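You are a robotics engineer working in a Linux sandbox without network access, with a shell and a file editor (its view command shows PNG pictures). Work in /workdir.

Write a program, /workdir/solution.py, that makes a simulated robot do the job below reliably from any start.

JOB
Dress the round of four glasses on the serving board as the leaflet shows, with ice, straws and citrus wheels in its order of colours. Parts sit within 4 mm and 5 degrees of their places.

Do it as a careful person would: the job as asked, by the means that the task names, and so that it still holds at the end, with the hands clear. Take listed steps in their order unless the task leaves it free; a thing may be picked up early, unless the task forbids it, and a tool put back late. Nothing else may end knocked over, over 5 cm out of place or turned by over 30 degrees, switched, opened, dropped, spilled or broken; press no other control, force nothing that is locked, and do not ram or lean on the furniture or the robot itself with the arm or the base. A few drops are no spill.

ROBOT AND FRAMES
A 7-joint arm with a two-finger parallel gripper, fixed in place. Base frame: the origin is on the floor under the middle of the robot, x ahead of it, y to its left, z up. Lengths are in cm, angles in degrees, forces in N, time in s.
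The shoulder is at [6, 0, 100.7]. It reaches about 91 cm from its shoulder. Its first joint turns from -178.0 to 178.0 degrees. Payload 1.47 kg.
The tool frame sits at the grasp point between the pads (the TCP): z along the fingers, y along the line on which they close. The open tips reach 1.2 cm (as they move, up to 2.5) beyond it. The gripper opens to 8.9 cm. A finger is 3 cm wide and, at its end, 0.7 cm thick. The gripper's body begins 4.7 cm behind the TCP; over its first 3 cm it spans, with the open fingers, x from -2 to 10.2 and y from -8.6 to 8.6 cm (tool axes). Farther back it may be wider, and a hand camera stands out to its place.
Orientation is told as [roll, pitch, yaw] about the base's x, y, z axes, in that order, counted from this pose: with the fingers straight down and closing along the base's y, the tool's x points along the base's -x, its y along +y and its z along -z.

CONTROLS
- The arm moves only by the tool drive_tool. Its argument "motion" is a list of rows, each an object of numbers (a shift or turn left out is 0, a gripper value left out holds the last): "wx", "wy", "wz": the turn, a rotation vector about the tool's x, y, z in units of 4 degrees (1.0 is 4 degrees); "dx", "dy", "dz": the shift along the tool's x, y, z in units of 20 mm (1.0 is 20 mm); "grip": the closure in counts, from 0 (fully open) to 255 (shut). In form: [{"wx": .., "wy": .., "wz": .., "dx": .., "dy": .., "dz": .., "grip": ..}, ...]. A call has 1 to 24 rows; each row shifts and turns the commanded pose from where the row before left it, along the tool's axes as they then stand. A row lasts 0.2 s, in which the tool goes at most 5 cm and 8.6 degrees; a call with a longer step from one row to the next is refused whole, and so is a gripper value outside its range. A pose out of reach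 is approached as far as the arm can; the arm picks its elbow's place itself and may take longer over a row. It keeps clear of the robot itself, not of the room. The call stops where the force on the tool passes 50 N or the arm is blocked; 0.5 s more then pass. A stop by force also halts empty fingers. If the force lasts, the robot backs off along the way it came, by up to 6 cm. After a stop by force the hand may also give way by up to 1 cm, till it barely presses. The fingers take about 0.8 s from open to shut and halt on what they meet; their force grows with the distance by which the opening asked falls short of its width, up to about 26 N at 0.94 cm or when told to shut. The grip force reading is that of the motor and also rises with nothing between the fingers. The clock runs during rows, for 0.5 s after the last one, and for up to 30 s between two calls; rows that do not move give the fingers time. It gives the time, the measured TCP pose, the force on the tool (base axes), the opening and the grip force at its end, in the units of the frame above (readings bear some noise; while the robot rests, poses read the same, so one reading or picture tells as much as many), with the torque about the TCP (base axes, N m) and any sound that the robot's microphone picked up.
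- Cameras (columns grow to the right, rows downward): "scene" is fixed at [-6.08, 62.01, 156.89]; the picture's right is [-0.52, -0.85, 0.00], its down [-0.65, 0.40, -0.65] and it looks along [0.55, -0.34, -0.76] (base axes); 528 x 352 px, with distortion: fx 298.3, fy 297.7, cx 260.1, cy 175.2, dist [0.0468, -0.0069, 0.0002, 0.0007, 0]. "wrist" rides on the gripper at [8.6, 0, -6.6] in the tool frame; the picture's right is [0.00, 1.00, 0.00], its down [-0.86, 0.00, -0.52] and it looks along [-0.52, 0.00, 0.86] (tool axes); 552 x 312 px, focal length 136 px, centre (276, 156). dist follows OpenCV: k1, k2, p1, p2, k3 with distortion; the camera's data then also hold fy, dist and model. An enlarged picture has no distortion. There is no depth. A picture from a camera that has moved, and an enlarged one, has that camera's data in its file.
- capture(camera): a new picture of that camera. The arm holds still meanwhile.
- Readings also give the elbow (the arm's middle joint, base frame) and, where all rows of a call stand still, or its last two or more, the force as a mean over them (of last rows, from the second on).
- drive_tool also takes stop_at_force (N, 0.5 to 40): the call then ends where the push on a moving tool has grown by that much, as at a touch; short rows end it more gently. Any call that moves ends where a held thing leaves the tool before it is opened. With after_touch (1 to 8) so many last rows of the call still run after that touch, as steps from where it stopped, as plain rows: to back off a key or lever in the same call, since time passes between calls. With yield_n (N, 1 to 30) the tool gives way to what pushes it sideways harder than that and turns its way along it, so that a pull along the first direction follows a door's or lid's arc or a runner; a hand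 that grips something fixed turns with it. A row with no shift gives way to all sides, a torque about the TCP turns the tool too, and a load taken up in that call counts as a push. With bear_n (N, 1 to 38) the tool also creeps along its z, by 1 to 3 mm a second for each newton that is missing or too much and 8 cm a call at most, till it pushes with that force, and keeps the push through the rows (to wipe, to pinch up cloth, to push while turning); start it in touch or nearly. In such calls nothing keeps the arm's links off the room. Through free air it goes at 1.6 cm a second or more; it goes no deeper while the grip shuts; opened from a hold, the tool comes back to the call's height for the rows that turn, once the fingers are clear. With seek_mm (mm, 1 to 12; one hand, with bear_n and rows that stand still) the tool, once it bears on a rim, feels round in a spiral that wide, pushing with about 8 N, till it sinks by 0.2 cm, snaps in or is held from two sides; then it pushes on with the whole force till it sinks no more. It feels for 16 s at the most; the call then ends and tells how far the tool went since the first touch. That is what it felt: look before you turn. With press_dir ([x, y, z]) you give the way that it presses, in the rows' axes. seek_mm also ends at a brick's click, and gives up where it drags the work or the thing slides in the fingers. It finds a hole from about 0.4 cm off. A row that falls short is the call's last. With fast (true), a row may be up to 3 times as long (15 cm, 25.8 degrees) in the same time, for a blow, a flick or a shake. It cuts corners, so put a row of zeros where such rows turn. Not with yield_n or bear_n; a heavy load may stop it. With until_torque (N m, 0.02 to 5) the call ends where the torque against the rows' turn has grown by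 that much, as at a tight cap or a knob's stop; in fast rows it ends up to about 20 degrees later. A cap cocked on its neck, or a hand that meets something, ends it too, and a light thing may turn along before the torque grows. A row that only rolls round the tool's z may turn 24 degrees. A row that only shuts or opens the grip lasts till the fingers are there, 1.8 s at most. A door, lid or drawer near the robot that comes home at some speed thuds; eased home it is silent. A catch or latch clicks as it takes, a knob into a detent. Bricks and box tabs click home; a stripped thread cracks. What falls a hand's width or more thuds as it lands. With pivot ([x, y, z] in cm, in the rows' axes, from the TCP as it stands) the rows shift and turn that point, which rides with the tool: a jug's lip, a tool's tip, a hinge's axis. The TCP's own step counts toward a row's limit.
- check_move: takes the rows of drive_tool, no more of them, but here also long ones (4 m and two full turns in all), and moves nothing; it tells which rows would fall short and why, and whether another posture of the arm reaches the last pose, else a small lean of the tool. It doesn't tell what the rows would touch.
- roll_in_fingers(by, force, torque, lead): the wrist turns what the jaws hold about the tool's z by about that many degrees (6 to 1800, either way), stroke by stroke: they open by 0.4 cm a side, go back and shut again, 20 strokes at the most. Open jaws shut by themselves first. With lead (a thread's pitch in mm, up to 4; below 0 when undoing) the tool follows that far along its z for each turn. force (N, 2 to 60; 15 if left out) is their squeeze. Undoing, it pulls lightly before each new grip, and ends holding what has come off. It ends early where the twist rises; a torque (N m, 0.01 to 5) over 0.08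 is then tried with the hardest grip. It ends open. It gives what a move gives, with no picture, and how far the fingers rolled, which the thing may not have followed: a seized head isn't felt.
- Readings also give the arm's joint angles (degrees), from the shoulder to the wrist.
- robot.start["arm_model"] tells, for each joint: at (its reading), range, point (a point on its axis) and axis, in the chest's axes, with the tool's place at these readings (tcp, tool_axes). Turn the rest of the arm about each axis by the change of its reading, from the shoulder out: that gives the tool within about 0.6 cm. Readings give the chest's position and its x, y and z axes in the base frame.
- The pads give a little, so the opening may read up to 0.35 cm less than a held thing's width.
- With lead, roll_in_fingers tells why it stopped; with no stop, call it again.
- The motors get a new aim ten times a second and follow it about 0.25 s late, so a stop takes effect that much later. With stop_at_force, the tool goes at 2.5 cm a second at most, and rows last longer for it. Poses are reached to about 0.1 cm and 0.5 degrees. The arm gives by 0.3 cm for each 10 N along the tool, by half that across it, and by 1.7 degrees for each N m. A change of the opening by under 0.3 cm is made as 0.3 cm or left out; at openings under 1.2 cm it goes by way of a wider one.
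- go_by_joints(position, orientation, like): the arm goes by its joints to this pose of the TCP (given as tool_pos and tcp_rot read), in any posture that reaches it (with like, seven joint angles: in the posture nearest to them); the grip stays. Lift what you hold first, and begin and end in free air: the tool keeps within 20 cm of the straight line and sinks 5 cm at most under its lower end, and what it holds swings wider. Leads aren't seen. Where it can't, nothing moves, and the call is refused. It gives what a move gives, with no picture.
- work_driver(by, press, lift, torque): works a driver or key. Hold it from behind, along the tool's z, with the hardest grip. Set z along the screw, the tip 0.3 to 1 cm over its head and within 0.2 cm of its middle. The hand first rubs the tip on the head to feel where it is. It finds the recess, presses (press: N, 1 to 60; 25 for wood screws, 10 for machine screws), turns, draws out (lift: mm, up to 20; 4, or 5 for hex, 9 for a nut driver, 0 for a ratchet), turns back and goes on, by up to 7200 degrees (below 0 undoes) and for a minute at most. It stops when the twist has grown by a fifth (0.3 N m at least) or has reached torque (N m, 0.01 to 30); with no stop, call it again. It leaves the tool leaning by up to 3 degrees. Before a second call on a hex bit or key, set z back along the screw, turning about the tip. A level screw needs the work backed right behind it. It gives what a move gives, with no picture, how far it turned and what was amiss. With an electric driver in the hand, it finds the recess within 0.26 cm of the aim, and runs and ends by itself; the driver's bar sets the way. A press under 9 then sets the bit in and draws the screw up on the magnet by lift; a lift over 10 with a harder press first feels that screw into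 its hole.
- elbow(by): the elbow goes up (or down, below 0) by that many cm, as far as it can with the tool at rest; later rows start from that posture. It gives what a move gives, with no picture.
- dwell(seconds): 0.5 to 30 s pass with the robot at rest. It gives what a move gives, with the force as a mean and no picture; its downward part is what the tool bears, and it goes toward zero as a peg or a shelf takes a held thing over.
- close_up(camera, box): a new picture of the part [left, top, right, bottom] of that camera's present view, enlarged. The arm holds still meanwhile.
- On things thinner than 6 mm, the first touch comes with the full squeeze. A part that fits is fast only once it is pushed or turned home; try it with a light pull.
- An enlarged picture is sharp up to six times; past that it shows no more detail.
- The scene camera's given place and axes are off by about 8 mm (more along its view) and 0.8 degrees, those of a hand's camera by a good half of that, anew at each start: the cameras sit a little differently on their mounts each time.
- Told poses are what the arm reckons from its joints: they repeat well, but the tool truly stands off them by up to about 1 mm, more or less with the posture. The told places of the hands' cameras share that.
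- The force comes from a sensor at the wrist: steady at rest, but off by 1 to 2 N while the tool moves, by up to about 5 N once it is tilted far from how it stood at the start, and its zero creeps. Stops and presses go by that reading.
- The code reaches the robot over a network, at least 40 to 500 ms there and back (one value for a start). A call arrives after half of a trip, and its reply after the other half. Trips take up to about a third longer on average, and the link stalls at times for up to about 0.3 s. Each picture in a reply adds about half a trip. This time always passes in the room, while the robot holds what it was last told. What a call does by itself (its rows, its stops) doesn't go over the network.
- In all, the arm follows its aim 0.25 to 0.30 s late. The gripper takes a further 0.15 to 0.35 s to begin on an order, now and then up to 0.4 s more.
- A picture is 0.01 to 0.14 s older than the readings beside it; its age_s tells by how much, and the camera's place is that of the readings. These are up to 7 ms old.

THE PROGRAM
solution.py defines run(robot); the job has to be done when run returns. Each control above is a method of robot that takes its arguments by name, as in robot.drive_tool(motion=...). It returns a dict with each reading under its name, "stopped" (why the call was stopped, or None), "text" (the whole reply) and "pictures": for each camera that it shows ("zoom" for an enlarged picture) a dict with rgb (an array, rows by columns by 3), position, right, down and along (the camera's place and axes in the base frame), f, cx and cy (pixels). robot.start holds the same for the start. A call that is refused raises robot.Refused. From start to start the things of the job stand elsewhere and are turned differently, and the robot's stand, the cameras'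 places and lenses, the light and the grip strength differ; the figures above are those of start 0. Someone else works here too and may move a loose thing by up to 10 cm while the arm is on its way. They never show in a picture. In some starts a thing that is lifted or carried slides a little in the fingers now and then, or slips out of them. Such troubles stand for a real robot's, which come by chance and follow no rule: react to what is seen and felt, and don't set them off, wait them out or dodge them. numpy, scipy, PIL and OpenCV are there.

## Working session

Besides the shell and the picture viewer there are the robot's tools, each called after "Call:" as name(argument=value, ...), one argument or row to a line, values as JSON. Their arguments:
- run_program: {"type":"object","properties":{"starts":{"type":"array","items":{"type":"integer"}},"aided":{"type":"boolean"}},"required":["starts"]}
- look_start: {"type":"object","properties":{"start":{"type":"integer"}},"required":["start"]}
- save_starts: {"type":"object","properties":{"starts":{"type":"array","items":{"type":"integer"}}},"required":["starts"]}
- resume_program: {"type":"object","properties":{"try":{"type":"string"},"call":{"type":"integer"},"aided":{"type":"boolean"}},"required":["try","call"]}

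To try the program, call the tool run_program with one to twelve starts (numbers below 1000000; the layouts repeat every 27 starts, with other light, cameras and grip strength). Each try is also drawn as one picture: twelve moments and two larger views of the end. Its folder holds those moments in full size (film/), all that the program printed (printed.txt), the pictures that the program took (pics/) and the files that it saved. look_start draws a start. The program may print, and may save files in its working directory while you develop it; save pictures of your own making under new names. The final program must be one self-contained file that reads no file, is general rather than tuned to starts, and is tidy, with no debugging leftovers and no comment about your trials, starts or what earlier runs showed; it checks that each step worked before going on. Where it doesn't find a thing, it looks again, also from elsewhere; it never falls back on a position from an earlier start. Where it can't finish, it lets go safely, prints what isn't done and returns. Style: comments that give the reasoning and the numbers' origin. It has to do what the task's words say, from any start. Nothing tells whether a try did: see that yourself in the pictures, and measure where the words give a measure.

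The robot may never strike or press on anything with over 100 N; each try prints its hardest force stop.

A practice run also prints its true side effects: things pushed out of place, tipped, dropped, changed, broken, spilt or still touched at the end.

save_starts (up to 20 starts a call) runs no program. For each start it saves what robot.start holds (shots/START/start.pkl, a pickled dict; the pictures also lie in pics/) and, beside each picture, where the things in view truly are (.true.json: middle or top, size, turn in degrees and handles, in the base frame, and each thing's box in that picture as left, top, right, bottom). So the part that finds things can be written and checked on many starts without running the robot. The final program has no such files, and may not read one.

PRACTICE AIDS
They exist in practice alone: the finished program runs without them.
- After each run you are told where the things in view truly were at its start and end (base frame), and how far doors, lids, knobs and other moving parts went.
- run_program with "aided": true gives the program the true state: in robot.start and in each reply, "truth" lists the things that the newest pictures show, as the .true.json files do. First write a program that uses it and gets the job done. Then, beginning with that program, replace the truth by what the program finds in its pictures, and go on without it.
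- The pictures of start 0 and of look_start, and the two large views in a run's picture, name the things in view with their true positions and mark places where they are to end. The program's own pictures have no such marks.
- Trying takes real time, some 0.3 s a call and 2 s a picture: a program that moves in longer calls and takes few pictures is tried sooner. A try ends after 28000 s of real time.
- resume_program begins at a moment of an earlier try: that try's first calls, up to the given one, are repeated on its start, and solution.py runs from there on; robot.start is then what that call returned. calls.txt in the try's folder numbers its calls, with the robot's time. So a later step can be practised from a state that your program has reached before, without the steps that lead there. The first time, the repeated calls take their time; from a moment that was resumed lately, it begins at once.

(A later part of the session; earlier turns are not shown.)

```bash
cd /workdir && cat src/h_find.py src/i_hand.py
```

```text
# ---------------------------------------------------------------------------------------------
# Finding the things
# ---------------------------------------------------------------------------------------------
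# Scores above which a spotted part is surely one, and below which it surely is none.
SURE = {"glass": 0.21, "ice": 0.58, "straw": 0.5, "wheel": 0.45}
HOPELESS = {"glass": 0.1, "ice": 0.35, "straw": 0.3, "wheel": 0.25}
STAND_STRAW_TOP, STAND_WHEEL = 19.8, 4.4    # heights over the table in the garnish stand
PARTS = ([("glass", None), ("ice", None)] + [("straw", colour) for colour in STRAW_INKS]
         + [("wheel", colour) for colour in WHEEL_INKS if colour])


class Hopeless(Trouble):
    """A part has been looked for all over the table, in vain."""


def refit(views, thing, spread, reach):
    """Fit a thing anew; `spread` has three shifts and three turns.  Returns pose and support."""
    if thing.kind == "glass":
        pose, support = fit_glass(views, thing.pose, spread[:5], reach)
    elif thing.kind == "ice":
        pose, support = fit_ice(views, thing.pose, spread, reach)
    elif thing.kind == "straw":
        pose, support = fit_straw(views, thing.pose, thing.colour, spread[:5], reach)
    else:
        pose, support = fit_wheel(views, thing.pose, thing.colour, [*spread[:4], spread[5]], reach)
    return pose, mean_support(support)


class Finder:
    """Fills the room with the board, the leaflet and the loose parts, and measures them."""

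    def __init__(self, arm):
        self.arm, self.room = arm, arm.room
        self.board = None
        self.leads = {}         # for each kind and colour: (score, pose) of what may be such a part
        self.mistakes = []      # what was taken for a part, but wasn't there on a closer look
        self.sweeps = 0

    def sweep(self, middle, span=65):
        """Overlapping pictures of all that is in reach; each sweep looks from other places."""
        arm, table, views = self.arm, self.room.table, []
        shift = (0.0, 0.5, 0.25)[self.sweeps % 3]
        self.sweeps += 1
        for camera_r, point_r, step, way in (58, 70, 19, 1), (35, 38, 30, -1):
            for angle in np.arange(-span + shift * step, span + 1, step)[::way]:
                out = heading(middle + angle)
                views.append(arm.look(at_height(arm.shoulder + point_r * out, table + 8), 21,
                                      at_height(arm.shoulder + camera_r * out, table + 47)))
        return views

    def find_board(self):
        """Find the board, calibrate the camera on it, and see which side has the brass plate."""
        arm, top = self.arm, TABLE_GUESS + BOARD[2]
        everywhere = around(arm.shoulder, 85)
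        score, board = spot_board([View(arm.robot.start["pictures"]["scene"])], everywhere, top)
        # The arm starts with its camera turned inwards and its last joint near the limit.
        out = arm.outward(board.p if score > 0.4 else arm.pose.p)
        arm.slide(arm.pose.lifted_to(top + 36))
        arm.travel(Pose(at_height(arm.shoulder + 42 * heading(out), top + 36), tool_axes(out, 0)))
        if score <= 0.4:
            scene = View(arm.call("capture", camera="scene")["pictures"]["scene"])
            score, board = spot_board([scene], everywhere, top)
        if score <= 0.4:
            score, board = spot_board(self.sweep(0, 130), everywhere, top)
        if score <= 0.4:
            raise Trouble("the serving board was not found")
        if board.R[:, 1] @ (board.p - arm.shoulder) < 0:
            board = upright(board.p, board.yaw + 180)
        # Seen with the hand turned in different ways, the board tells the camera's error from its own.
        views = [arm.look(board.p, 15, board([x, y, 36]), board.yaw + 90 + twist)
                 for x, y, twist in ((-22, -6, -60), (-12, -2, -75), (0, -16, 0), (0, 0, 0), (0, 13, 0),
                                     (12, -2, 75), (22, -6, 60))]
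        board, arm.mount, support = fit_board(views, board, arm.mount, (24, 14, 10, 7, 4, 2, 2))
        if mean_support(support) < 0.4:
            raise Trouble("the serving board could not be measured")
        for view in views:
            view.camera = view.told.nudged(arm.mount)
        self.room.table = board.p[2] - BOARD[2]
        self.ahead = board      # the board's frame with y away from the robot
        sides = [board, upright(board.p, board.yaw + 180)]
        for attempt in range(3):
            contrasts = [plate_contrast(views, side) for side in sides]
            if max(contrasts) > max(0.05, 2 * min(contrasts)):
                break
            views = [arm.look(side([0, -BOARD[1] / 2, -1]), 7, side([6 * attempt - 6, -20, 36])) for side in sides]
        self.board = self.room.add("board", sides[int(np.argmax(contrasts))])

    def board_stands(self, view):
        """Whether this picture shows the board where it is known to be."""
        pose, _, support = fit_board([view], self.board.pose, reaches=(8, 4, 2, 2))
        return mean_support(support) > 0.28 and apart(pose.p, self.board.pose.p) < 0.4

    def follow_board(self):
        """Measure the board anew, in case someone has moved it, and with it all that it carries."""
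        old = self.board.pose
        views = self.arm.look_twice(old.p, 24, self.room.table + 48, 10)
        spotted = spot_board(views, around(old.p, 32), old.p[2])[1]
        spotted = upright(spotted.p, old.yaw + wrap(spotted.yaw - old.yaw, 180))
        pose, support = best_fit(fit_board(views, guess)[::2] for guess in (old, spotted))
        if mean_support(support) > 0.25 and apart(pose.p, old.p) > 0.25:
            for thing in self.room.things:
                if thing.served or thing is self.board:
                    thing.pose = pose @ old.inverse() @ thing.pose

    def survey(self):
        """Look over the table for the first time: the leaflet, and all the parts."""
        table_top = Area(self.ahead, (-62, 55), (-42, 42))
        views, leaflet = [], None
        for _ in range(3):
            views += self.sweep(self.arm.outward(self.ahead.p) + 8)
            if leaflet is None:
                score, page = find_leaflet(views, Area(self.ahead, (-45, 45), (5, 50)), self.room.table)
                leaflet = self.room.add("leaflet", page) if score > 0.45 else None
            self.take_stock(views, table_top, PARTS)
            if leaflet and all(sum(score > SURE[kind] for score, _ in self.leads[kind, colour])
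                               >= (1 if colour else 4) for kind, colour in PARTS):
                break
        if leaflet is None:
            raise Trouble("the leaflet was not found")
        self.room.headroom = GLASS_H + MAT + 2
        return leaflet

    def read(self, leaflet):
        """The colours of straws and wheels, in the leaflet's order."""
        readings, panel = [], leaflet.pose([-2, 9, 0])
        for aside, up in (0, 22), (8, 26), (-8, 26):
            camera = panel + leaflet.pose.R[:, 0] * aside + 14 * leaflet.pose.axis * [1, 1, 0] + up * UP
            view = self.arm.look(panel, 6, camera)
            readings.append(read_leaflet(view, leaflet.pose))
            if readings[-1][0] < 35:
                break
        else:
            print("The leaflet's colours were hard to tell; going by the clearest picture.")
        return min(readings, key=lambda reading: reading[0])[1:]

    def take_stock(self, views, area, parts):
        """Spot these parts in the area, and put the likeliest into the room."""
        table = self.room.table
        for kind, colour in parts:
            if kind == "glass":
                found = spot_glasses(views, area, table)
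            elif kind == "ice":
                found = spot_ice(views, area, table)
            elif kind == "straw":
                found = [spot_straw(views, area, colour, table + STAND_STRAW_TOP)]
            else:
                found = [spot_wheel(views, area, colour, table + STAND_WHEEL)]
            elsewhere = [lead for lead in self.leads.get((kind, colour), []) if not area.holds(lead[1].p)]
            self.leads[kind, colour] = sorted(
                elsewhere + [lead for lead in found if lead[0] > HOPELESS[kind]], key=lambda lead: -lead[0])
            for thing in self.room.loose(kind, colour):
                if area.holds(thing.pose.p):
                    self.room.things.remove(thing)
            self.restock(kind, colour)

    def restock(self, kind, colour):
        """Take the best leads for true, until the room has as many such parts as there must be."""
        for _, pose in self.leads[kind, colour]:
            known = [thing for thing in self.room.things if (thing.kind, thing.colour) == (kind, colour)]
            new = Thing(kind, pose, colour)
            if sum(old.kind == kind and apart(old.middle, new.middle) < 1.5 for old in self.mistakes) > 1:
                continue
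            # Nothing loose is on the board or inside the leaflet, and no two things share a place.
            if len(known) < (1 if colour else 4) and all(
                    thing.distance(new.middle) > 1 and apart(thing.middle, new.middle) > 2.5
                    for thing in self.room.things) and self.board.distance(
                        at_height(new.middle, self.room.table + 1)) > 0:
                self.room.things.append(new)

    def locate(self, kind, colour):
        """A loose part of this kind, freshly measured.  One that is gone is looked for round about."""
        arm, swept = self.arm, 0
        for _ in range(8):
            known = self.room.loose(kind, colour)
            if not known and swept == 2:
                break
            if not known:
                swept += 1
                self.take_stock(self.sweep(arm.outward(self.ahead.p) + 8), Area(self.ahead, (-62, 55), (-42, 42)),
                                [(kind, colour)])
                continue
            thing = min(known, key=lambda thing: (thing.lying, apart(thing.middle, arm.shoulder)))
            if self.measure(thing):
                return thing
            self.room.things.remove(thing)
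            self.mistakes.append(thing)
            self.search_round(thing)
        raise Hopeless(f"no {Thing(kind, Pose(UP), colour)} was found")

    def search_round(self, thing):
        """Look for a part that isn't quite where it was; someone may have moved it by 10 cm."""
        views = self.arm.look_twice(thing.middle, 15, self.room.table + 42, 9)
        self.take_stock(views, around(thing.middle, 14), [(thing.kind, thing.colour)])

    def measure(self, thing):
        """Measure a loose part from close by.  Tells whether it is there."""
        arm, table = self.arm, self.room.table
        if thing.kind == "glass":
            views = arm.look_twice(thing.pose.p, 5.5, table + 33, 7, 2)
            pose, support = refit(views, thing, [3, 3, 1, 15, 15, 0], 24)
            # A glass stands upright, or leans by 7 degrees or more with its foot on the mat's edge.
            if pose.tilt < 4:
                pose = upright(pose.p)
        elif thing.kind == "ice":
            views = arm.look_twice(thing.middle if thing.lying else thing.pose.p, 6 if thing.lying else 4.5,
                                   table + 31, 6, 3)
            spread = [0.3, 1, 1, 15, 0.1, 0.1] if thing.lying else [1, 1, 0.3, 0.1, 0.1, 15]
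            pose, support = refit(views, thing, spread, 12)
        elif thing.kind == "straw":
            views = arm.look_twice(thing.pose([0, 0, -3]), 6, table + 39, 7, 7)
            pose, support = refit(views, thing, [1, 1, 0.5, 2, 2, 0], 14)
        else:
            views = arm.look_twice(thing.pose.p, 4.5, table + 30, 5, 2)
            pose, support = refit(views, thing, [1, 1, 0.2, 1, 0, 15], 12)
        if support > 0.5:
            thing.pose = pose
        return support > 0.5


# ---------------------------------------------------------------------------------------------
# Taking hold of parts
# ---------------------------------------------------------------------------------------------
# width: of the part; opening, release: of the fingers as they come and go; squeeze: the opening asked
# while holding (straws and fruit bear only a light grip); depth: how far the pads reach over the part;
# lift: what frees it from its seat; lean: that of the fingers at which the camera best sees the part.
Grip = namedtuple("Grip", "width opening release squeeze depth lift lean")
GRIPS = {
    "glass": Grip(5.5, 8.0, 7.0, 0.0, 4.8, 4.0, 25),
    "ice": Grip(2.8, 4.8, 4.2, 0.0, 1.1, 4.0, 5),
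    "straw": Grip(0.7, 2.6, 1.4, 0.5, 2.6, 7.0, 15),
    "wheel": Grip(0.7, 2.4, 1.5, 0.5, 1.7, 4.5, 10),
}


def pad_points(width):
    """Points of a pad's face, 3 by 2.2 cm, in the tool's middle plane."""
    x, z = np.meshgrid(np.linspace(-1.5, 1.5, 13), fingertip(width) - np.linspace(0, 2.2, 12))
    return np.stack([x, 0 * x, z], -1).reshape(-1, 3)


def bite(thing, lean):
    """The tool's pose in the part's frame, such that the pads lie centrally over its upper end."""
    grip, axes = GRIPS[thing.kind], tool_axes(0, lean)
    pad = pad_points(grip.width) @ axes.T
    # A leaning pad touches with a corner only, and has to reach farther for the same hold.
    depth = grip.depth + 0.5 * abs(np.sin(np.radians(2 * lean))) * (thing.kind == "ice")
    edge = pad[:, 2].min() + depth
    top = thing.centre[2] + thing.half[2]
    return Pose(UP * top - at_height(pad[pad[:, 2] < edge].mean(0), edge), axes)


def equivalents(thing):
    """The part's frame, turned in all ways that leave the part the same; fingers close along y."""
    pose = thing.pose
    step = {"ice": 90, "wheel": 180}.get(thing.kind, 15)
    frames = [pose.nudged([0, 0, 0, 0, 0, angle]) for angle in range(0, 360, step)]
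    if not thing.lying:
        return frames
    if thing.kind != "glass":
        frames += [frame.nudged([0, 0, 2 * thing.centre[2], 180, 0, 0]) for frame in frames]
    return [frame for frame in frames if abs(frame.R[2, 1]) < 0.14]


class Hand:
    """Picks parts up, and keeps track of how they sit in the fingers."""

    def __init__(self, arm):
        self.arm, self.room = arm, arm.room
        self.origin = None      # where the held part was taken from, and how it was lifted out

    def put_costs(self, kind, goals, hold):
        """How hard it is to bring a part to each of the goals, which are pairs (cost, pose)."""
        tools = [goal @ hold for _, goal in goals]
        above = self.arm.posture([tool.shifted(UP * (14 if kind == "straw" else 4)) for tool in tools]).strain
        there = self.arm.judge(tools, GRIPS[kind].release)
        return np.array([cost for cost, _ in goals]) + np.maximum(there, above)

    def choose(self, thing, goals):
        """The part's frame and the tool's pose for the grasp that best suits both ends of the way."""
        grip, frames, options = GRIPS[thing.kind], equivalents(thing), []
        pad = pad_points(grip.width)
        ground = thing.middle[2] - thing.half[0] if thing.lying else self.room.table
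        for lean in range(-60, 90, 5) if thing.lying else range(-25, 60, 5):
            hold = bite(thing, lean)
            tools = [frame @ hold for frame in frames]
            tools = [tool.shifted(UP * max(0, ground + 0.35 - tool(pad)[:, 2].min())) for tool in tools]
            costs = np.maximum(self.arm.judge(tools, grip.opening, [thing]), self.arm.judge(
                [tool.shifted(UP * grip.lift) for tool in tools], grip.opening, [thing]))
            costs += [0.1 * (self.arm.twist(tool) / 90) ** 2 for tool in tools]
            best = int(np.argmin(costs))
            liking = 0 if thing.lying else ((lean - grip.lean) / 60) ** 2
            options.append((costs[best] + self.put_costs(thing.kind, goals, hold).min() + liking,
                            frames[best], tools[best]))
        cost, frame, tool = min(options, key=lambda option: option[0])
        if cost > 6:
            raise Trouble(f"there is no room to take hold of the {thing}")
        return frame, tool

    def pick(self, thing, goals, lift=None):
        arm, grip = self.arm, GRIPS[thing.kind]
        thing.pose, tool = self.choose(thing, goals)
        hold = thing.pose.inverse() @ tool
        up = UP if thing.lying else thing.pose.axis
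        arm.grip(grip.opening)
        arm.travel(tool.shifted(up * (grip.depth + 3 + 2 * thing.lying)))
        # A last look: the part may have been moved meanwhile, and this view is the grasp's own.
        view = arm.picture(thing.pose.p, thing.half[0] + 1.5)
        spread = [0.02, 0.5, 0.5, 3, 0.02, 0.02] if thing.lying else [0.5, 0.5, 0.02, 0.02, 0.02, 3]
        if thing.kind == "straw":
            spread[3] = 1.0
        pose, support = refit([view], thing, spread, 0.7 * view.pixels_per_cm(thing.pose.p))
        if support < 0.4 or apart(pose.p, thing.pose.p) > 0.7:
            raise Trouble(f"the {thing} is no longer where it was measured")
        thing.pose = pose
        tool = pose @ hold
        arm.slide(tool.shifted(up * (grip.depth + 1 + 2 * thing.lying)))
        if arm.slide(tool, touch=4, step=0.4) and np.linalg.norm(arm.pose.p - tool.p) > 0.3:
            for side in -1, 1:
                self.room.add("bump", arm.pose @ Pose([0, side * (arm.width / 2 + 0.35), fingertip(arm.width)]))
            raise Trouble(f"the fingers met something on their way to the {thing}")
        arm.grip(grip.squeeze)
        if arm.empty or abs(arm.width - grip.width + 0.1) > 0.45:
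            raise Trouble(f"the fingers closed to {arm.width:.1f} cm, which isn't the {thing}")
        # The pads have brought the part to their middle plane.
        grasp = arm.pose.inverse() @ pose
        arm.held, arm.grasp = thing, Pose(grasp.p * [1, 0, 1], grasp.R)
        self.origin = self.held_pose(), up * (lift or grip.lift)
        self.room.things.remove(thing)
        arm.slide(arm.pose.shifted(self.origin[1]), step=0.8)

    def held_pose(self):
        return self.arm.pose @ self.arm.grasp

    def tool_for(self, goal):
        return goal @ self.arm.grasp.inverse()

    def carry(self, goals, height):
        """Bring the held part to `height` over the handiest of the goals, which is returned."""
        costs = self.put_costs(self.arm.held.kind, goals, self.arm.grasp.inverse())
        goal = goals[int(np.argmin(costs))][1]
        self.arm.travel(self.tool_for(goal).shifted(UP * height))
        return goal

    def regard(self):
        """Measure the part in the fingers, where it may have slid or swivelled between the pads."""
        arm, thing, pose = self.arm, self.arm.held, self.held_pose()
        length = {"ice": ICE_H, "straw": STRAW_H}.get(thing.kind, 0.0)
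        view = arm.picture(pose([[0, 0, 0], [0, 0, -length - SLIDE]]), 3.2 if length == 0 else 2.2)

        if thing.kind == "glass":
            pose, support = best_fit(fit_glass([view], pose.shifted(-UP * slid), [0.5, 0.2, 0.5, 0.3, 5], 16)
                                     for slid in np.arange(0, SLIDE + 0.1, 0.5))
        elif thing.kind == "ice":
            pose, support = fit_ice([view], pose, [0.01, 0.03, 0.3, 0.2, 3, 0.2], 12, whole=True)
        elif thing.kind == "straw":
            pose = pose.shifted(-pose.axis * straw_slide(view, pose))
            pose, support = fit_straw([view], pose, thing.colour, [0.05, 0.05, 0.01, 1, 3], 30, (3.0, STRAW_H))
        else:
            # The wheel is seen edge on, with only its front edge clear; that can tell a slide, no more.
            found, support = fit_wheel([view], pose, thing.colour, [0.01, 0.1, 1, 0.3, 0.3], 25)
            pose = found if pose.p[2] - found.p[2] > 0.4 else pose
        if mean_support(support) < 0.3:
            raise Trouble(f"the {thing} can't be made out in the fingers")
        arm.grasp = arm.pose.inverse() @ pose

    def lower(self, goal, clear, beyond, force=2.0):
        """Lower the held part, feeling for a touch from `clear` cm over the goal to `beyond` under it.

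        Returns how far over the goal it came to rest.  The last stretch is slow, as a stop takes
        effect a quarter of a second late; before that, the force reads up to 2 N wrong.
        """
        arm, tool = self.arm, self.tool_for(goal)
        arm.slide(tool.shifted(UP * clear))
        if not arm.slide(tool.shifted(UP * 0.5), touch=max(force, 3.5), step=0.3):
            arm.slide(tool.shifted(-UP * beyond), touch=force, step=0.1)
        return arm.pose.p[2] - tool.p[2]

    def release(self):
        """Let go, and draw the fingers off upwards."""
        arm, thing = self.arm, self.arm.held
        grip, thing.pose = GRIPS[thing.kind], self.held_pose()
        arm.held = None
        self.room.things.append(thing)
        arm.grip(grip.release)
        arm.slide(arm.pose.shifted(UP * (grip.depth + 2.5)), step=1.0)

    def lose(self):
        """Note that the held part has slipped out: back into its seat, or else straight down."""
        thing, (origin, lift) = self.arm.held, self.origin
        thing.pose = self.held_pose()
        fall = thing.middle - origin(thing.centre)
        if np.linalg.norm(np.cross(fall, unit(lift))) < 1:
            thing.pose = origin
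        else:
            thing.pose = thing.pose.shifted(-UP * fall[2])
        self.arm.held = None
        self.room.things.append(thing)
        return thing

    def put_back(self):
        """If a part is still held, set it down where it was taken from."""
        if not self.arm.held:
            return
        origin, lift = self.origin
        try:
            self.arm.travel(self.tool_for(origin).shifted(lift + UP * SLIDE))
            self.arm.slide(self.tool_for(origin).shifted(lift), touch=3.5, step=0.3)
            self.arm.slide(self.tool_for(origin), touch=3.5, step=0.3)
            self.release()
        except Slipped:
            self.lose()
```

```bash
cd /workdir && cat src/j_job.py dev.py
```

```text
# ---------------------------------------------------------------------------------------------
# The job
# ---------------------------------------------------------------------------------------------
STEPS = ("glass", "ice", "straw", "wheel")
GLASS_DEPTH = GLASS_H - GLASS_FLOOR
SLIT = WHEEL_R + WHEEL_HANG
# What is accepted: the job's 4 mm and 5 degrees, less what the measurement may be out by.
NEAR_ENOUGH, STRAIGHT_ENOUGH = 0.28, 3.5


class Missing(Trouble):
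    """A part is not to be seen in the place where it was put."""


class Job:
    """Dresses the round.  `round[index]` holds, by kind, the parts that are in that place."""

    def __init__(self, robot):
        self.room = Room()
        self.arm = Arm(robot, self.room)
        self.finder, self.hand = Finder(self.arm), Hand(self.arm)
        self.round = [{} for _ in range(4)]
        self.colours = {"glass": [None] * 4, "ice": [None] * 4}

    @property
    def board(self):
        return self.finder.board.pose

    def place(self, kind, index):
        """Where a part belongs.  All but the glass go by the glass's rim, as it was last measured."""
        seat = upright(self.board([recess_x(index), 0, GLASS_H - RECESS_DEPTH]), self.board.yaw)
        if kind == "glass":
            return seat
        at = {"ice": [*ICE_AT, ICE_H - GLASS_DEPTH], "straw": [*STRAW_AT, STRAW_H - GLASS_DEPTH],
              "wheel": [*WHEEL_AT, -WHEEL_HANG]}[kind]
        return upright(at_height(self.round[index]["glass"].pose.p, seat.p[2]), seat.yaw) @ Pose(at)

    def goals(self, kind, index):
        """The ways in which a part may be turned in its place, each with a cost."""
        place, angles = self.place(kind, index), np.arange(0, 360, 180 if kind == "wheel" else 15)
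        costs = np.zeros(len(angles))
        if kind == "ice":
            # The fingers don't fit into the glass beside the block, so it is let go over the rim.
            place = place.lifted_to(self.place("glass", index).p[2] + 2.5)
            costs = (angles % 90 != 0) * 0.8 + np.abs(wrap(angles, 90)) / 100
        if kind == "straw":
            # Fingers that close along the board hold the straw upright where it has no support.
            costs = 0.6 * np.abs(np.cos(np.radians(angles)))
        return [(cost, place.nudged([0, 0, 0, 0, 0, angle])) for cost, angle in zip(costs, angles)]

    def bring(self, kind, index, height):
        """Bring a part to that height over its place, and measure it there.  Returns its yaw."""
        if not self.arm.held:
            self.hand.pick(self.finder.locate(kind, self.colours[kind][index]), self.goals(kind, index))
        yaw = self.hand.carry(self.goals(kind, index), height).yaw
        self.hand.regard()
        return yaw

    def enter(self, thing, index):
        thing.served, self.round[index][thing.kind] = True, thing

    def let_go(self, index):
        self.enter(self.arm.held, index)
        self.hand.release()

    def take_back(self, kind, index):
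        """Lift a part out of its place, to put it there anew."""
        lift = {"glass": RECESS_DEPTH, "straw": GLASS_DEPTH, "wheel": SLIT}[kind] + 1.5
        self.hand.pick(self.round[index][kind], self.goals(kind, index), lift)
        self.round[index].pop(kind).served = False

    def find_rim(self, index, views=None):
        """Measure where a glass's rim is.

        Without views, this is done from where the hand hovers, so that the camera's error cancels.
        """
        glass = self.round[index]["glass"]
        views = views or [self.arm.picture(glass.pose.p, 4)]
        spread = [0.5, 0.5, 0.2 if len(views) > 1 else 0.02, 0.02, 0.02, 0]
        pose, support = refit(views, glass, spread, 0.6 * views[0].pixels_per_cm(glass.pose.p))
        if support < 0.35:
            self.finder.follow_board()
            raise Trouble("the glass is not where it was")
        glass.pose = upright(pose.p)

    # ----- glasses -----
    def put_glass(self, index):
        arm, hand, hover = self.arm, self.hand, RECESS_DEPTH + SLIDE + 2
        yaw = self.bring("glass", index, hover)
        if not self.finder.board_stands(arm.picture(self.board([recess_x(index), 0, 0]), 11)):
            self.finder.follow_board()
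            yaw = self.bring("glass", index, hover)
        seat = upright(self.place("glass", index).p, yaw)
        # The recess leaves about 2 mm all round.  A foot that lands on its edge tries again nearby.
        for offset in 0 * UP, *circle(0.2, 4)[0], *circle(0.35, 8)[0]:
            if hand.lower(seat.shifted(offset), RECESS_DEPTH + 0.8, 0.6, 4) < RECESS_DEPTH / 2:
                return self.let_go(index)
            arm.slide(arm.pose.shifted(UP * 0.7))
        raise Trouble("the glass would not go into its recess")

    def glass_is_right(self, index):
        glass, place = self.round[index]["glass"], self.place("glass", index)
        views = self.arm.look_twice(place.p, 5, place.p[2] + 18, 6, 2)
        pose, support = refit(views, glass, [1, 1, 1, 8, 8, 0], 20)
        if support < 0.45:
            raise Missing("the glass is not in its recess")
        # A foot on the recess's edge tilts the glass by 10 degrees, which takes the rim 2 cm aside.
        seated = np.linalg.norm(pose.p - place.p) < 0.55
        glass.pose = upright(pose.p) if seated else pose
        return seated

    # ----- ice -----
    def put_ice(self, index):
        hand, hover = self.hand, ICE_H + 1
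        yaw = self.bring("ice", index, hover)
        self.find_rim(index)
        rim = self.place("glass", index).p[2]
        goal = upright(at_height(self.place("ice", index).p, rim), yaw)
        # The lowest corner of the pads stops 3 mm short of the rim.
        lowest = hand.tool_for(goal)(pad_points(self.arm.width))[:, 2].min()
        goal = goal.shifted(UP * (rim + 0.3 - lowest))
        if hand.lower(goal, rim + hover - goal.p[2], 0.0) > 0.4:
            self.arm.slide(hand.tool_for(goal.lifted_to(rim + hover)))
            raise Trouble("the ice block met the rim")
        self.let_go(index)
        self.round[index]["ice"].pose = goal.lifted_to(self.place("ice", index).p[2])

    def ice_is_right(self, index):
        ice, rim = self.round[index]["ice"], self.place("glass", index).p
        views = self.arm.look_twice(rim - 1.5 * UP, 4, rim[2] + 17, 4)
        self.find_rim(index, views)
        place = self.place("ice", index)
        pose, support = best_fit(
            fit_ice(views, upright(place.p, ice.pose.yaw + angle), [0.4, 0.4, 0.1, 0.1, 0.1, 15], 10)
            for angle in (0, -15, 15, -30, 30, 45))
        if mean_support(support) < 0.4:
            raise Missing("the ice block can't be made out in the glass")
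        ice.pose = pose
        # The straw needs the gap behind the block, so the block has to be nearer than the rest.
        return apart(pose.p, place.p) < 0.17 and abs(wrap(place.yaw - pose.yaw, 90)) < 2.2

    def nudge_ice(self, index):
        """Set the shut fingertips on the block, and slide and turn it by friction."""
        arm, ice, place = self.arm, self.round[index]["ice"], self.place("ice", index)
        top, twist = at_height(ice.pose.p, place.p[2]), wrap(place.yaw - ice.pose.yaw, 90)
        shift = place.p - top
        tools = [Pose(top + UP * fingertip(0), tool_axes(arm.outward(top) + side - twist / 2, 0))
                 for side in range(-90, 91, 15)]
        costs = arm.judge(tools, 0, [ice]) + 0.05 * np.linspace(-1, 1, len(tools)) ** 2
        tool = tools[int(np.argmin(costs))]
        arm.grip(0)
        arm.travel(tool.shifted(UP * 6))
        if arm.slide(tool.shifted(UP * 0.6), touch=3.5, step=0.5):
            raise Trouble("the fingers met something over the ice block")
        if not arm.slide(tool.shifted(-UP * 0.6), touch=2, step=0.1):
            raise Missing("the fingers felt no ice block in the glass")
        # The arm gives 0.3 cm for 10 N, so 0.15 cm more adds about 5 N.
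        arm.slide(arm.pose.shifted(-UP * 0.15))
        arm.slide(Pose(arm.pose.p + shift, turn(UP * twist) @ arm.pose.R), step=0.05, turning=1.5)
        arm.slide(arm.pose.shifted(UP * 6), step=1.0)
        ice.pose = upright(place.p, ice.pose.yaw + twist)

    # ----- straws -----
    def put_straw(self, index):
        """Stand the straw on the glass's floor.  It stays up only if it leans by less than 2 degrees."""
        hand = self.hand
        yaw = self.bring("straw", index, GLASS_DEPTH + SLIDE + 1)
        self.find_rim(index)
        goal = upright(self.place("straw", index).p - 0.05 * self.board.R[:, 1], yaw)
        if hand.lower(goal, GLASS_DEPTH + 1, 1.2) > 1.5:
            self.arm.slide(hand.tool_for(goal).shifted(UP * (GLASS_DEPTH + 2)))
            raise Trouble("the straw met the rim or the ice")
        self.let_go(index)

    def look_at_garnish(self, index):
        rim = self.place("glass", index).p
        views = self.arm.look_twice(rim + 2 * UP, 7, rim[2] + 23, 6, 6)
        self.find_rim(index, views)
        return views

    def straw_is_right(self, index, views=None):
        views = views or self.look_at_garnish(index)
        straw, rim = self.round[index]["straw"], self.round[index]["glass"].pose.p
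        place = self.place("straw", index)
        # A straw that has fallen over leans on the inside of the rim.
        guesses = [place]
        for top in spot_tinted(views, around(rim, 7), straw.colour, place.p[2] - np.array([0.8, 1.6]), 0.25):
            rest = rim + unit((top - rim) * [1, 1, 0]) * (RIM_R - 0.1 - STRAW_R)
            guesses.append(Pose(top + 1.4 * unit(top - rest), swing(UP, top - rest)))
        pose, support = best_fit(fit_straw(views, guess, straw.colour, [0.7, 0.7, 0.3, 3, 3], 12)
                                 for guess in guesses)
        if mean_support(support) < 0.45:
            raise Missing("the straw can't be made out in the glass")
        straw.pose = pose
        return pose.tilt < STRAIGHT_ENOUGH and apart(straw.middle, place.p) < NEAR_ENOUGH

    # ----- wheels -----
    def put_wheel(self, index):
        """Let the wheel go just short of its seat; a push on the rim would rock the straw over."""
        arm, hand = self.arm, self.hand
        yaw = self.bring("wheel", index, 9)
        self.find_rim(index)
        goal = upright(self.place("wheel", index).p + 0.2 * UP, yaw)
        # The slit is 4 mm wide, and 9 mm at its mouth.
        for offset in 0, 0.25, -0.25, 0.5, -0.5:
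            if hand.lower(goal.shifted(offset * self.board.R[:, 0]), SLIT + 1, 0.0) < 1.0:
                return self.let_go(index)
            arm.slide(arm.pose.lifted_to(hand.tool_for(goal).p[2] + SLIT + 1))
        raise Trouble("the wheel's slit would not go over the rim")

    def wheel_is_right(self, index, views=None):
        views = views or self.look_at_garnish(index)
        wheel, place = self.round[index]["wheel"], self.place("wheel", index)
        pose, support = best_fit(
            fit_wheel(views, place.nudged([0, 0, 0, 0, 0, angle]), wheel.colour, [0.4, 0.6, 0.4, 3, 10], 12)
            for angle in (0, -12, 12))
        if mean_support(support) < 0.4:
            raise Missing("the wheel can't be made out on the rim")
        wheel.pose = pose
        return (np.linalg.norm(pose.p - place.p) < NEAR_ENOUGH
                and angle_between(pose.R[:, 1], place.R[:, 1]) < STRAIGHT_ENOUGH)

    # ----- the whole -----
    def serve(self, kind, index):
        """Put a part in its place, see that it sits right, and mend it if not.  Tells if that worked."""
        put, is_right = {"glass": (self.put_glass, self.glass_is_right),
                         "ice": (self.put_ice, self.ice_is_right),
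                         "straw": (self.put_straw, self.straw_is_right),
                         "wheel": (self.put_wheel, self.wheel_is_right)}[kind]
        missed = 0
        for attempt in range(10):
            self.arm.attempt = attempt
            try:
                if kind not in self.round[index]:
                    put(index)
                if is_right(index):
                    return True
                self.nudge_ice(index) if kind == "ice" else self.take_back(kind, index)
            except Trouble as trouble:
                print(f"Glass {index + 1}: {trouble}.")
                missed += isinstance(trouble, Missing)
                if missed == 2:
                    # It has been looked for from two sides, so it counts as loose again.
                    self.round[index].pop(kind).served, missed = False, 0
                self.recover(trouble, index)
                if isinstance(trouble, Hopeless):
                    break
        self.hand.put_back()
        return False

    def recover(self, trouble, index):
        """Get the hand clear after a trouble.  A part that has slipped is expected under the hand."""
        arm = self.arm
        if isinstance(trouble, Slipped):
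            thing = self.hand.lose()
            if apart(thing.middle, self.place(thing.kind, index).p) < 2:
                thing.pose = upright(self.place(thing.kind, index).p, thing.pose.yaw)
                self.enter(thing, index)
        try:
            if not arm.held and arm.width < OPEN - 1:
                arm.grip(arm.width + 0.8)
            arm.slide(arm.pose.shifted(UP * 6), touch=10)
        except Trouble as further:
            print(f"While backing off: {further}.")

    def wanted(self):
        """All the parts of the round, in the order of the leaflet's steps."""
        return [(kind, index) for kind in STEPS for index in range(4)
                if kind != "wheel" or self.colours[kind][index]]

    def review(self):
        """Look the garnish over once more, for hanging a wheel may rock a straw.  Returns what is off."""
        off = []
        for index, parts in enumerate(self.round):
            checks = [(kind, check) for kind, check in (("straw", self.straw_is_right),
                                                        ("wheel", self.wheel_is_right)) if kind in parts]
            try:
                views = checks and self.look_at_garnish(index)
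                off += [(kind, index) for kind, check in checks if not check(index, views)]
            except Trouble:
                off += [(kind, index) for kind, _ in checks]
        return off

    def run(self):
        self.finder.find_board()
        self.colours["straw"], self.colours["wheel"] = self.finder.read(self.finder.survey())
        undone = set()
        for kind, index in self.wanted():
            if ("glass", index) in undone or not self.serve(kind, index):
                undone.add((kind, index))
        for attempt in range(4):
            off = [part for part in self.review() if part not in undone]
            if not off:
                break
            undone.update(part for part in off if attempt == 3 or not self.serve(*part))
        for kind, index in self.wanted():
            if (kind, index) in undone:
                print(f"Not done: the {kind} of place {index + 1}.")
        if not undone:
            print("The round is dressed.")
        self.arm.look(self.board.p + 10 * UP, 12, self.board.p + 45 * UP)


def run(robot):
    try:
        Job(robot).run()
    except Trouble as trouble:
        print(f"The round is not dressed: {trouble}.")


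# ======================= DEV WRAPPER (never part of the final program) =======================
import pickle as _pk, time as _tm, traceback as _tb
_run=run
class _Dev:
    truth=[]; job=None; log=[]; n=0; clock=0; pics=0; cases=[]; views=[]
_D=_Dev
class _Robot:
    def __init__(s,r): s._r=r; s.start=r.start; s.Refused=r.Refused; _D.truth=list(r.start.get('truth',[]))
    def __getattr__(s,name):
        def f(**k):
            if _last: _flush()
            try: r=getattr(s._r,name)(**k)
            except s.Refused as e: _p('REFUSED',name,e,_f(k.get('like',0),0)); raise
            if name=='go_by_joints' and np.abs(np.subtract(r['joint angles'],k['like'])).max()>6: _p('LIKE',_f(k['like'],0),'got',_f(r['joint angles'],0))
            _D.n+=1; _D.clock=r.get('clock',_D.clock)
            if r.get('pictures'): _D.pics+=1
            if 'truth' in r and r.get('pictures'): _D.truth=r['truth']
            _D.log.append(dict(n=_D.n,name=name,args=k,**{a:b for a,b in r.items() if a not in('pictures','truth')}))
            if r.get('stopped') and 'as much as' not in r['stopped']: _p('STOP',r['stopped'])
            return r
        return f
_out=open('log.txt','w')
_last=[]
def _p(*a):
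    if _last: _flush()
    print('[%d p%d %.0fs]'%(_D.n,_D.pics,_D.clock),*a,file=_out,flush=True)
def _flush():
    L=_last[:]; del _last[:]; best={}
    for e in L:
        k=(e[1],e[2],tuple(e[3]))
        if k not in best: best[k]=e
        elif e[0]>best[k][0]+.01: best[k]=e[:5]+(best[k][5],)+e[6:]
    for _,kind,ctx,ids,sup,p0,p1 in best.values():
        _p('   fit',kind,ctx,ids,'sup',_f(sup),'mv',_f(p0.inverse()(p1.p)),'rot',_f(turn_of(p0.R.T@p1.R),1),_err(kind,p1))
_f=lambda v,n=2:' '.join('%.*f'%(n,x) for x in np.atleast_1d(v))
_NM={'glass':'glass','ice':'ice b','straw':'cocktail straw','wheel':'wheel','board':'board'}
def _pol(a,p): return np.array([a.outward(p.p),apart(p.p,a.shoulder),p.p[2],a.twist(p),np.degrees(np.arcsin(p.R[2,0]))])
def _true(kind,mid):
    c=[t for t in _D.truth if _NM[kind] in t['name']]
    return min(c,key=lambda t:np.linalg.norm(t['centre']-mid)) if c else None
def _err(kind,pose,R=None):
    mid=Thing(kind,pose).middle; t=_true(kind,mid)
    if t is None: return ''
    e=mid-t['centre']
    if R is None: R=upright(0*UP,_pol(_D.job.arm,_D.job.arm.pose)[[0,3]].sum()).R
    return 'err %s tilt %.1f/%d'%(_f(e@R),pose.tilt,t['tilt'])+(' yaw %.1f'%wrap(pose.yaw-t['yaw'],90) if kind in('ice','wheel','board') else '')
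_vi=View.__init__
def _vinit(s,picture,mount=np.zeros(6)):
    _vi(s,picture,mount); s.id=len(_D.views)
    pic={k:v for k,v in picture.items() if k!='rgb'}; pic['png']=cv2.imencode('.png',picture['rgb'])[1]
    a=_D.job.arm if _D.job else None
    _D.views.append(dict(pic=pic,mount=np.array(mount),truth=_D.truth,n=_D.n,tool=a and (a.pose.p,a.pose.R),width=a and a.width))
View.__init__=_vinit
_ctx=[]
def _wrapfit(name,kind):
    g=globals(); f=g[name]
    def w(views,pose,*a,**k):
        r=f(views,pose,*a,**k)
        if _ctx and _ctx[-1] not in('take_stock','survey'):
            _D.cases.append(dict(ctx=_ctx[-1],kind=kind,views=[v.id for v in views],pose=(pose.p,pose.R),a=a,k=k,out=(r[0].p,r[0].R),sup=r[-1]))
            _last.append((np.nanmean(np.r_[r[-1],0]),kind,_ctx[-1],[v.id for v in views][-2:],r[-1][-2:],pose,r[0]))
            if 0: _p('   fit',kind,_ctx[-1],'v',[v.id for v in views][-2:],'sup',_f(r[-1][-2:]),'moved',_f(pose.inverse()(r[0].p)),'rot',_f(turn_of(pose.R.T@r[0].R),1),_err(kind,r[0]))
        return r
    g[name]=w
for _n,_k in(('fit_glass','glass'),('fit_ice','ice'),('fit_straw','straw'),('fit_wheel','wheel'),('fit_board','board')): _wrapfit(_n,_k)
def _hook(cls,name,after=None,before=None):
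    if not hasattr(cls,name): return
    f=getattr(cls,name)
    def w(s,*a,**k):
        _ctx.append(name)
        if before: before(s,*a,**k)
        try: r=f(s,*a,**k)
        except Trouble as e:
            if not hasattr(e,'seen'): e.seen=1; _p('TROUBLE in',name,e)
            raise
        finally: _ctx.pop()
        if after: after(s,r,*a,**k)
        return r
    setattr(cls,name,w)
def _stock(s,r,views,area,parts):
    for k in parts: _p('  leads',k,_f([l[0] for l in s.leads[k]][:6]))
_hook(Finder,'take_stock',_stock)
_hook(Finder,'find_board',lambda s,r:_p('board',_f(s.board.pose.p),s.board.pose.yaw,'mount',_f(s.arm.mount)))
for _n in('survey','measure'): _hook(Finder,_n)
_hook(Finder,'read',lambda s,r,*a:_p('leaflet',r))
_hook(Hand,'choose',lambda s,r,t,g:_p(' choose',t,'polar',_f(_pol(s.arm,r[1]),0),'cost',_f(s.arm.judge([r[1]],GRIPS[t.kind].opening,[t]))))
_hook(Hand,'pick',lambda s,r,*a:_p(' picked w',s.arm.width))
_hook(Hand,'carry',lambda s,r,*a:_p(' carried polar',_f(_pol(s.arm,s.arm.pose),0)))
_hook(Hand,'regard')
_hook(Hand,'lower',lambda s,r,*a,**k:_p(' lower rest %.2f'%r,'F',_f(s.arm.force,1),'T',_f(s.arm.torque)))
def _right(k):
    def f(s,r,i,*a):
        t=s.round[i][k]; pl=s.place(k,i); _p(' RIGHT' if r else ' WRONG',k,i,_f(pl.inverse()(t.pose.p)),'yaw %.1f tilt %.1f'%(wrap(t.pose.yaw-pl.yaw,90),t.pose.tilt))
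    return f
for _n in STEPS: _hook(Job,_n+'_is_right',_right(_n))
for _n in('find_rim','nudge_ice','take_back','review'): _hook(Job,_n)
for _n in('board_stands','follow_board','search_round','locate'): _hook(Finder,_n,before=(lambda s,*a,_n=_n:_p(' !',_n)) if _n[0] in 'fs' else None)
_hook(Job,'serve',before=lambda s,k,i:_p('==',k,i))
_ji=Job.__init__
def _jinit(s,robot): _ji(s,robot); _D.job=s
Job.__init__=_jinit
def run(robot):
    t0=_tm.time()
    try: _run(_Robot(robot))
    except Exception: print(_tb.format_exc()[-700:]); _p(_tb.format_exc())
    _pk.dump(dict(log=_D.log,cases=_D.cases,views=_D.views,start={k:v for k,v in robot.start.items() if k!='pictures'}),open('data.pkl','wb'))
    print('calls',_D.n,'pics',_D.pics,'clock %.0f real %.0f'%(_D.clock,_tm.time()-t0))
```

```bash
cd /workdir && grep -v "fit " runs/024_start5/log.txt | cut -c1-170 | sed -n 1,140p; ls runs/024_start5; ls
```

```text
[23 p7 34s] board 49.86 -12.55 76.12 -89.98693118464963 mount -0.03 0.27 -0.37 -0.23 0.13 -0.13
[48 p19 62s]   leads ('glass', None) 0.44 0.41 0.40 0.39 0.14 0.13
[48 p19 62s]   leads ('ice', None) 0.82 0.82 0.75 0.74 0.48 0.46
[48 p19 62s]   leads ('straw', 'green') 0.76
[48 p19 62s]   leads ('straw', 'yellow') 0.81
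[48 p19 62s]   leads ('straw', 'orange') 0.86
[48 p19 62s]   leads ('straw', 'blue') 0.87
[48 p19 62s]   leads ('wheel', 'green') 0.82
[48 p19 62s]   leads ('wheel', 'yellow') 0.92
[48 p19 62s]   leads ('wheel', 'orange') 0.93
[50 p20 77s] leaflet (('green', 'orange', 'blue', 'yellow'), ('green', 'orange', None, 'yellow'))
[50 p20 77s] == glass 0
[54 p22 83s]  choose glass polar 35 25 86 131 29 cost 0.93
[61 p23 97s]  picked w 5.44
[64 p23 103s]  carried polar -1 44 92 75 40
[69 p25 110s]  lower rest 0.17 F 0.5 0.3 0.0 T -0.09 -0.05 0.01
[75 p27 119s]  RIGHT glass 0 0.04 0.04 0.07 yaw -0.0 tilt 0.0
[75 p27 119s] == glass 1
[79 p29 124s]  choose glass polar 43 37 86 -88 30 cost 0.02
[86 p30 138s]  picked w 5.41
[89 p30 147s]  carried polar -11 45 92 71 30
[94 p32 153s]  lower rest 0.17 F -0.2 0.5 -0.1 T -0.07 -0.03 0.00
[100 p34 162s]  RIGHT glass 1 0.12 -0.05 0.07 yaw -0.0 tilt 0.0
[100 p34 162s] == glass 2
[104 p36 166s]  choose glass polar 35 44 86 55 25 cost 0.00
[111 p37 179s]  picked w 5.47
[114 p37 186s]  carried polar -21 47 92 -69 25
[119 p39 192s]  lower rest 0.16 F 0.1 0.7 -2.2 T -0.13 0.01 -0.01
[125 p41 201s]  RIGHT glass 2 -0.00 0.37 0.08 yaw -0.0 tilt 0.0
[125 p41 201s] == glass 3
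[129 p43 204s]  choose glass polar -5 54 85 20 10 cost 0.00
[136 p44 217s]  picked w 5.47
[137 p44 219s] LIKE -26 1 0 103 -10 71 67 got -15 1 -11 103 -9 71 67
[139 p44 223s]  carried polar -30 51 92 -60 10
[144 p46 229s]  lower rest 0.16 F -0.1 0.2 -2.5 T -0.06 -0.02 0.01
[150 p48 237s]  RIGHT glass 3 0.20 0.28 0.09 yaw -0.0 tilt 0.0
[150 p48 237s] == ice 0
[154 p50 241s]  choose ice polar -47 31 84 -11 -15 cost 0.06
[162 p51 253s] STOP stopped in row 6: the held thing left the tool; the commanded pose is now the measured one
[162 p51 253s] TROUBLE in pick the ice slipped out of the fingers
[168 p53 261s]  ! search_round
[172 p55 268s]   leads ('ice', None) 0.82 0.82 0.75 0.74 0.49 0.46
[176 p57 273s]  choose ice polar -2 36 84 8 -0 cost 0.52
[184 p58 285s]  picked w 2.82
[187 p58 291s]  carried polar 0 44 102 90 0
[193 p60 301s]  lower rest 0.01 F -0.1 0.2 -0.8 T -0.04 0.00 0.01
[199 p62 308s]  WRONG ice 0 -0.10 0.26 0.07 yaw 13.1 tilt 0.0
[210 p64 327s]  WRONG ice 0 -0.10 0.06 0.04 yaw 4.1 tilt 0.0
[221 p66 344s]  RIGHT ice 0 -0.01 0.03 0.05 yaw 0.7 tilt 0.0
[221 p66 344s] == ice 1
[225 p68 349s]  choose ice polar -29 41 84 -78 5 cost 0.09
[233 p69 362s]  picked w 2.82
[236 p69 366s]  carried polar -11 44 102 -79 5
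[242 p71 378s]  lower rest -0.04 F -0.1 0.5 -0.8 T -0.09 0.00 0.02
[248 p73 385s]  WRONG ice 1 0.14 -0.32 0.06 yaw -0.4 tilt 0.0
[259 p75 402s]  RIGHT ice 1 0.01 -0.03 0.09 yaw -0.4 tilt 0.0
[259 p75 402s] == ice 2
[263 p77 407s]  choose ice polar 14 47 85 6 5 cost 0.00
[271 p78 419s]  picked w 2.82
[272 p78 420s] LIKE -18 -3 0 108 -5 74 73 got -5 -3 -13 108 -6 74 73
[274 p78 424s]  carried polar -21 47 102 -69 5
[280 p80 434s]  lower rest -0.04 F -0.2 0.2 -0.9 T -0.04 0.00 0.03
[286 p82 442s]  RIGHT ice 2 -0.04 0.09 0.08 yaw 0.3 tilt 0.0
[286 p82 442s] == ice 3
[290 p84 445s]  choose ice polar -59 41 77 -36 -25 cost 0.41
[298 p85 458s]  picked w 2.82
[301 p85 467s]  carried polar -32 52 102 122 65
[307 p87 477s]  lower rest -0.04 F -0.3 0.4 -0.8 T -0.02 -0.02 -0.03
[313 p89 485s]  WRONG ice 3 -0.06 -0.15 0.07 yaw 21.8 tilt 0.0
[324 p91 504s]  RIGHT ice 3 -0.10 -0.04 0.08 yaw 0.9 tilt 0.0
[324 p91 504s] == straw 0
[328 p93 509s]  choose green straw polar -44 65 94 -1 15 cost 0.00
[335 p94 523s]  picked w 0.58
[338 p94 528s]  carried polar 0 45 111 1 15
[344 p96 542s]  lower rest -0.19 F 0.0 0.4 -0.7 T -0.07 -0.03 0.00
[350 p98 552s]  RIGHT straw 0 -0.02 0.14 -0.07 yaw -0.0 tilt 0.2
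[350 p98 552s] == straw 1
[354 p100 557s]  choose orange straw polar -51 56 94 6 15 cost 0.00
[361 p101 570s]  picked w 0.51
[364 p101 575s]  carried polar -11 46 111 11 15
[370 p103 588s]  lower rest 0.06 F -0.3 0.1 -0.5 T -0.02 -0.06 0.03
[376 p105 596s]  RIGHT straw 1 0.03 0.19 -0.18 yaw 0.0 tilt 0.5
[376 p105 596s] == straw 2
[378 p106 599s] LIKE -48 4 0 111 5 41 -11 got -37 4 -12 111 6 41 -12
[380 p107 601s]  choose blue straw polar -41 70 94 -4 20 cost 0.00
[387 p108 614s]  picked w 0.67
[390 p108 619s]  carried polar -20 49 111 20 20
[396 p110 633s]  lower rest -0.05 F 0.0 0.4 0.0 T -0.06 0.00 0.01
[402 p112 639s]  RIGHT straw 2 0.09 0.07 -0.16 yaw -0.0 tilt 0.3
[402 p112 639s] == straw 3
[406 p114 643s]  choose yellow straw polar -47 60 94 2 15 cost 0.00
[413 p115 655s]  picked w 0.67
[414 p115 656s] LIKE -32 -1 0 96 8 72 -34 got -42 -2 10 96 8 72 -34
[416 p115 660s]  carried polar -29 52 111 29 15
[422 p117 675s]  lower rest 0.08 F -0.1 0.1 -0.5 T -0.01 -0.04 0.02
[428 p119 682s]  RIGHT straw 3 0.11 -0.12 -0.00 yaw -0.0 tilt 0.3
[428 p119 682s] == wheel 0
[433 p121 687s]  choose green wheel polar -36 65 82 -61 25 cost 0.00
[441 p122 700s]  picked w 0.67
[444 p122 708s]  carried polar -4 44 101 94 25
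[449 p124 715s]  lower rest 0.00 F -0.1 0.7 -0.6 T 0.03 -0.02 0.01
[455 p126 724s]  RIGHT wheel 0 -0.05 0.01 0.17 yaw -1.0 tilt 0.4
[455 p126 724s] == wheel 1
[459 p128 729s]  choose orange wheel polar -44 53 82 -54 15 cost 0.01
[460 p128 731s] LIKE -39 7 0 114 -16 52 68 got -46 8 7 114 -18 52 69
[467 p129 741s]  picked w 0.67
[470 p129 748s]  carried polar -15 45 100 105 16
[475 p131 755s]  lower rest 0.03 F -0.2 0.5 -0.9 T 0.01 -0.03 0.01
[481 p133 766s]  RIGHT wheel 1 -0.04 0.01 -0.07 yaw 0.9 tilt 1.1
[481 p133 766s] == wheel 3
[485 p135 771s]  choose yellow wheel polar -40 59 82 -58 10 cost 0.00
[493 p136 783s]  picked w 0.67
[495 p136 789s]  carried polar -33 53 100 123 10
[500 p138 796s]  lower rest 0.03 F -0.1 0.3 -0.3 T 0.06 -0.02 0.01
[506 p140 805s]  RIGHT wheel 3 -0.10 0.01 0.07 yaw -1.0 tilt 0.8
[510 p142 812s]  RIGHT straw 0 -0.02 0.10 -0.07 yaw 0.0 tilt 0.2
[510 p142 812s]  RIGHT wheel 0 -0.06 0.00 0.17 yaw -1.0 tilt 0.6
[514 p144 819s]  RIGHT straw 1 0.00 0.18 -0.17 yaw -0.0 tilt 0.2
[514 p144 819s]  RIGHT wheel 1 -0.04 0.01 -0.05 yaw 0.8 tilt 1.1
[518 p146 824s]  RIGHT straw 2 0.08 0.06 -0.12 yaw -0.0 tilt 0.2
[522 p148 828s]  RIGHT straw 3 0.07 -0.03 -0.11 yaw -0.0 tilt 0.4
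[522 p148 828s]  RIGHT wheel 3 -0.10 0.01 0.05 yaw -1.0 tilt 1.0
calls.txt
data.pkl
film
film.png
log.txt
pics
printed.txt
solution.py
build.py
collect.py
dev.py
ds.py
lib0.py
log.txt
mont.py
pics
pv.py
rect.py
runs
shots
sol.py
solution.py
src
src_v18
start0
t1.py
t10.py
t11.py
t12.py
t13.py
t14.py
t15.py
t16.py
t17.py
t2.py
t3.py
t4.py
t5.py
t6.py
t7.py
t8.py
t9.py
tile.py
tl.py
tr.py
v
```

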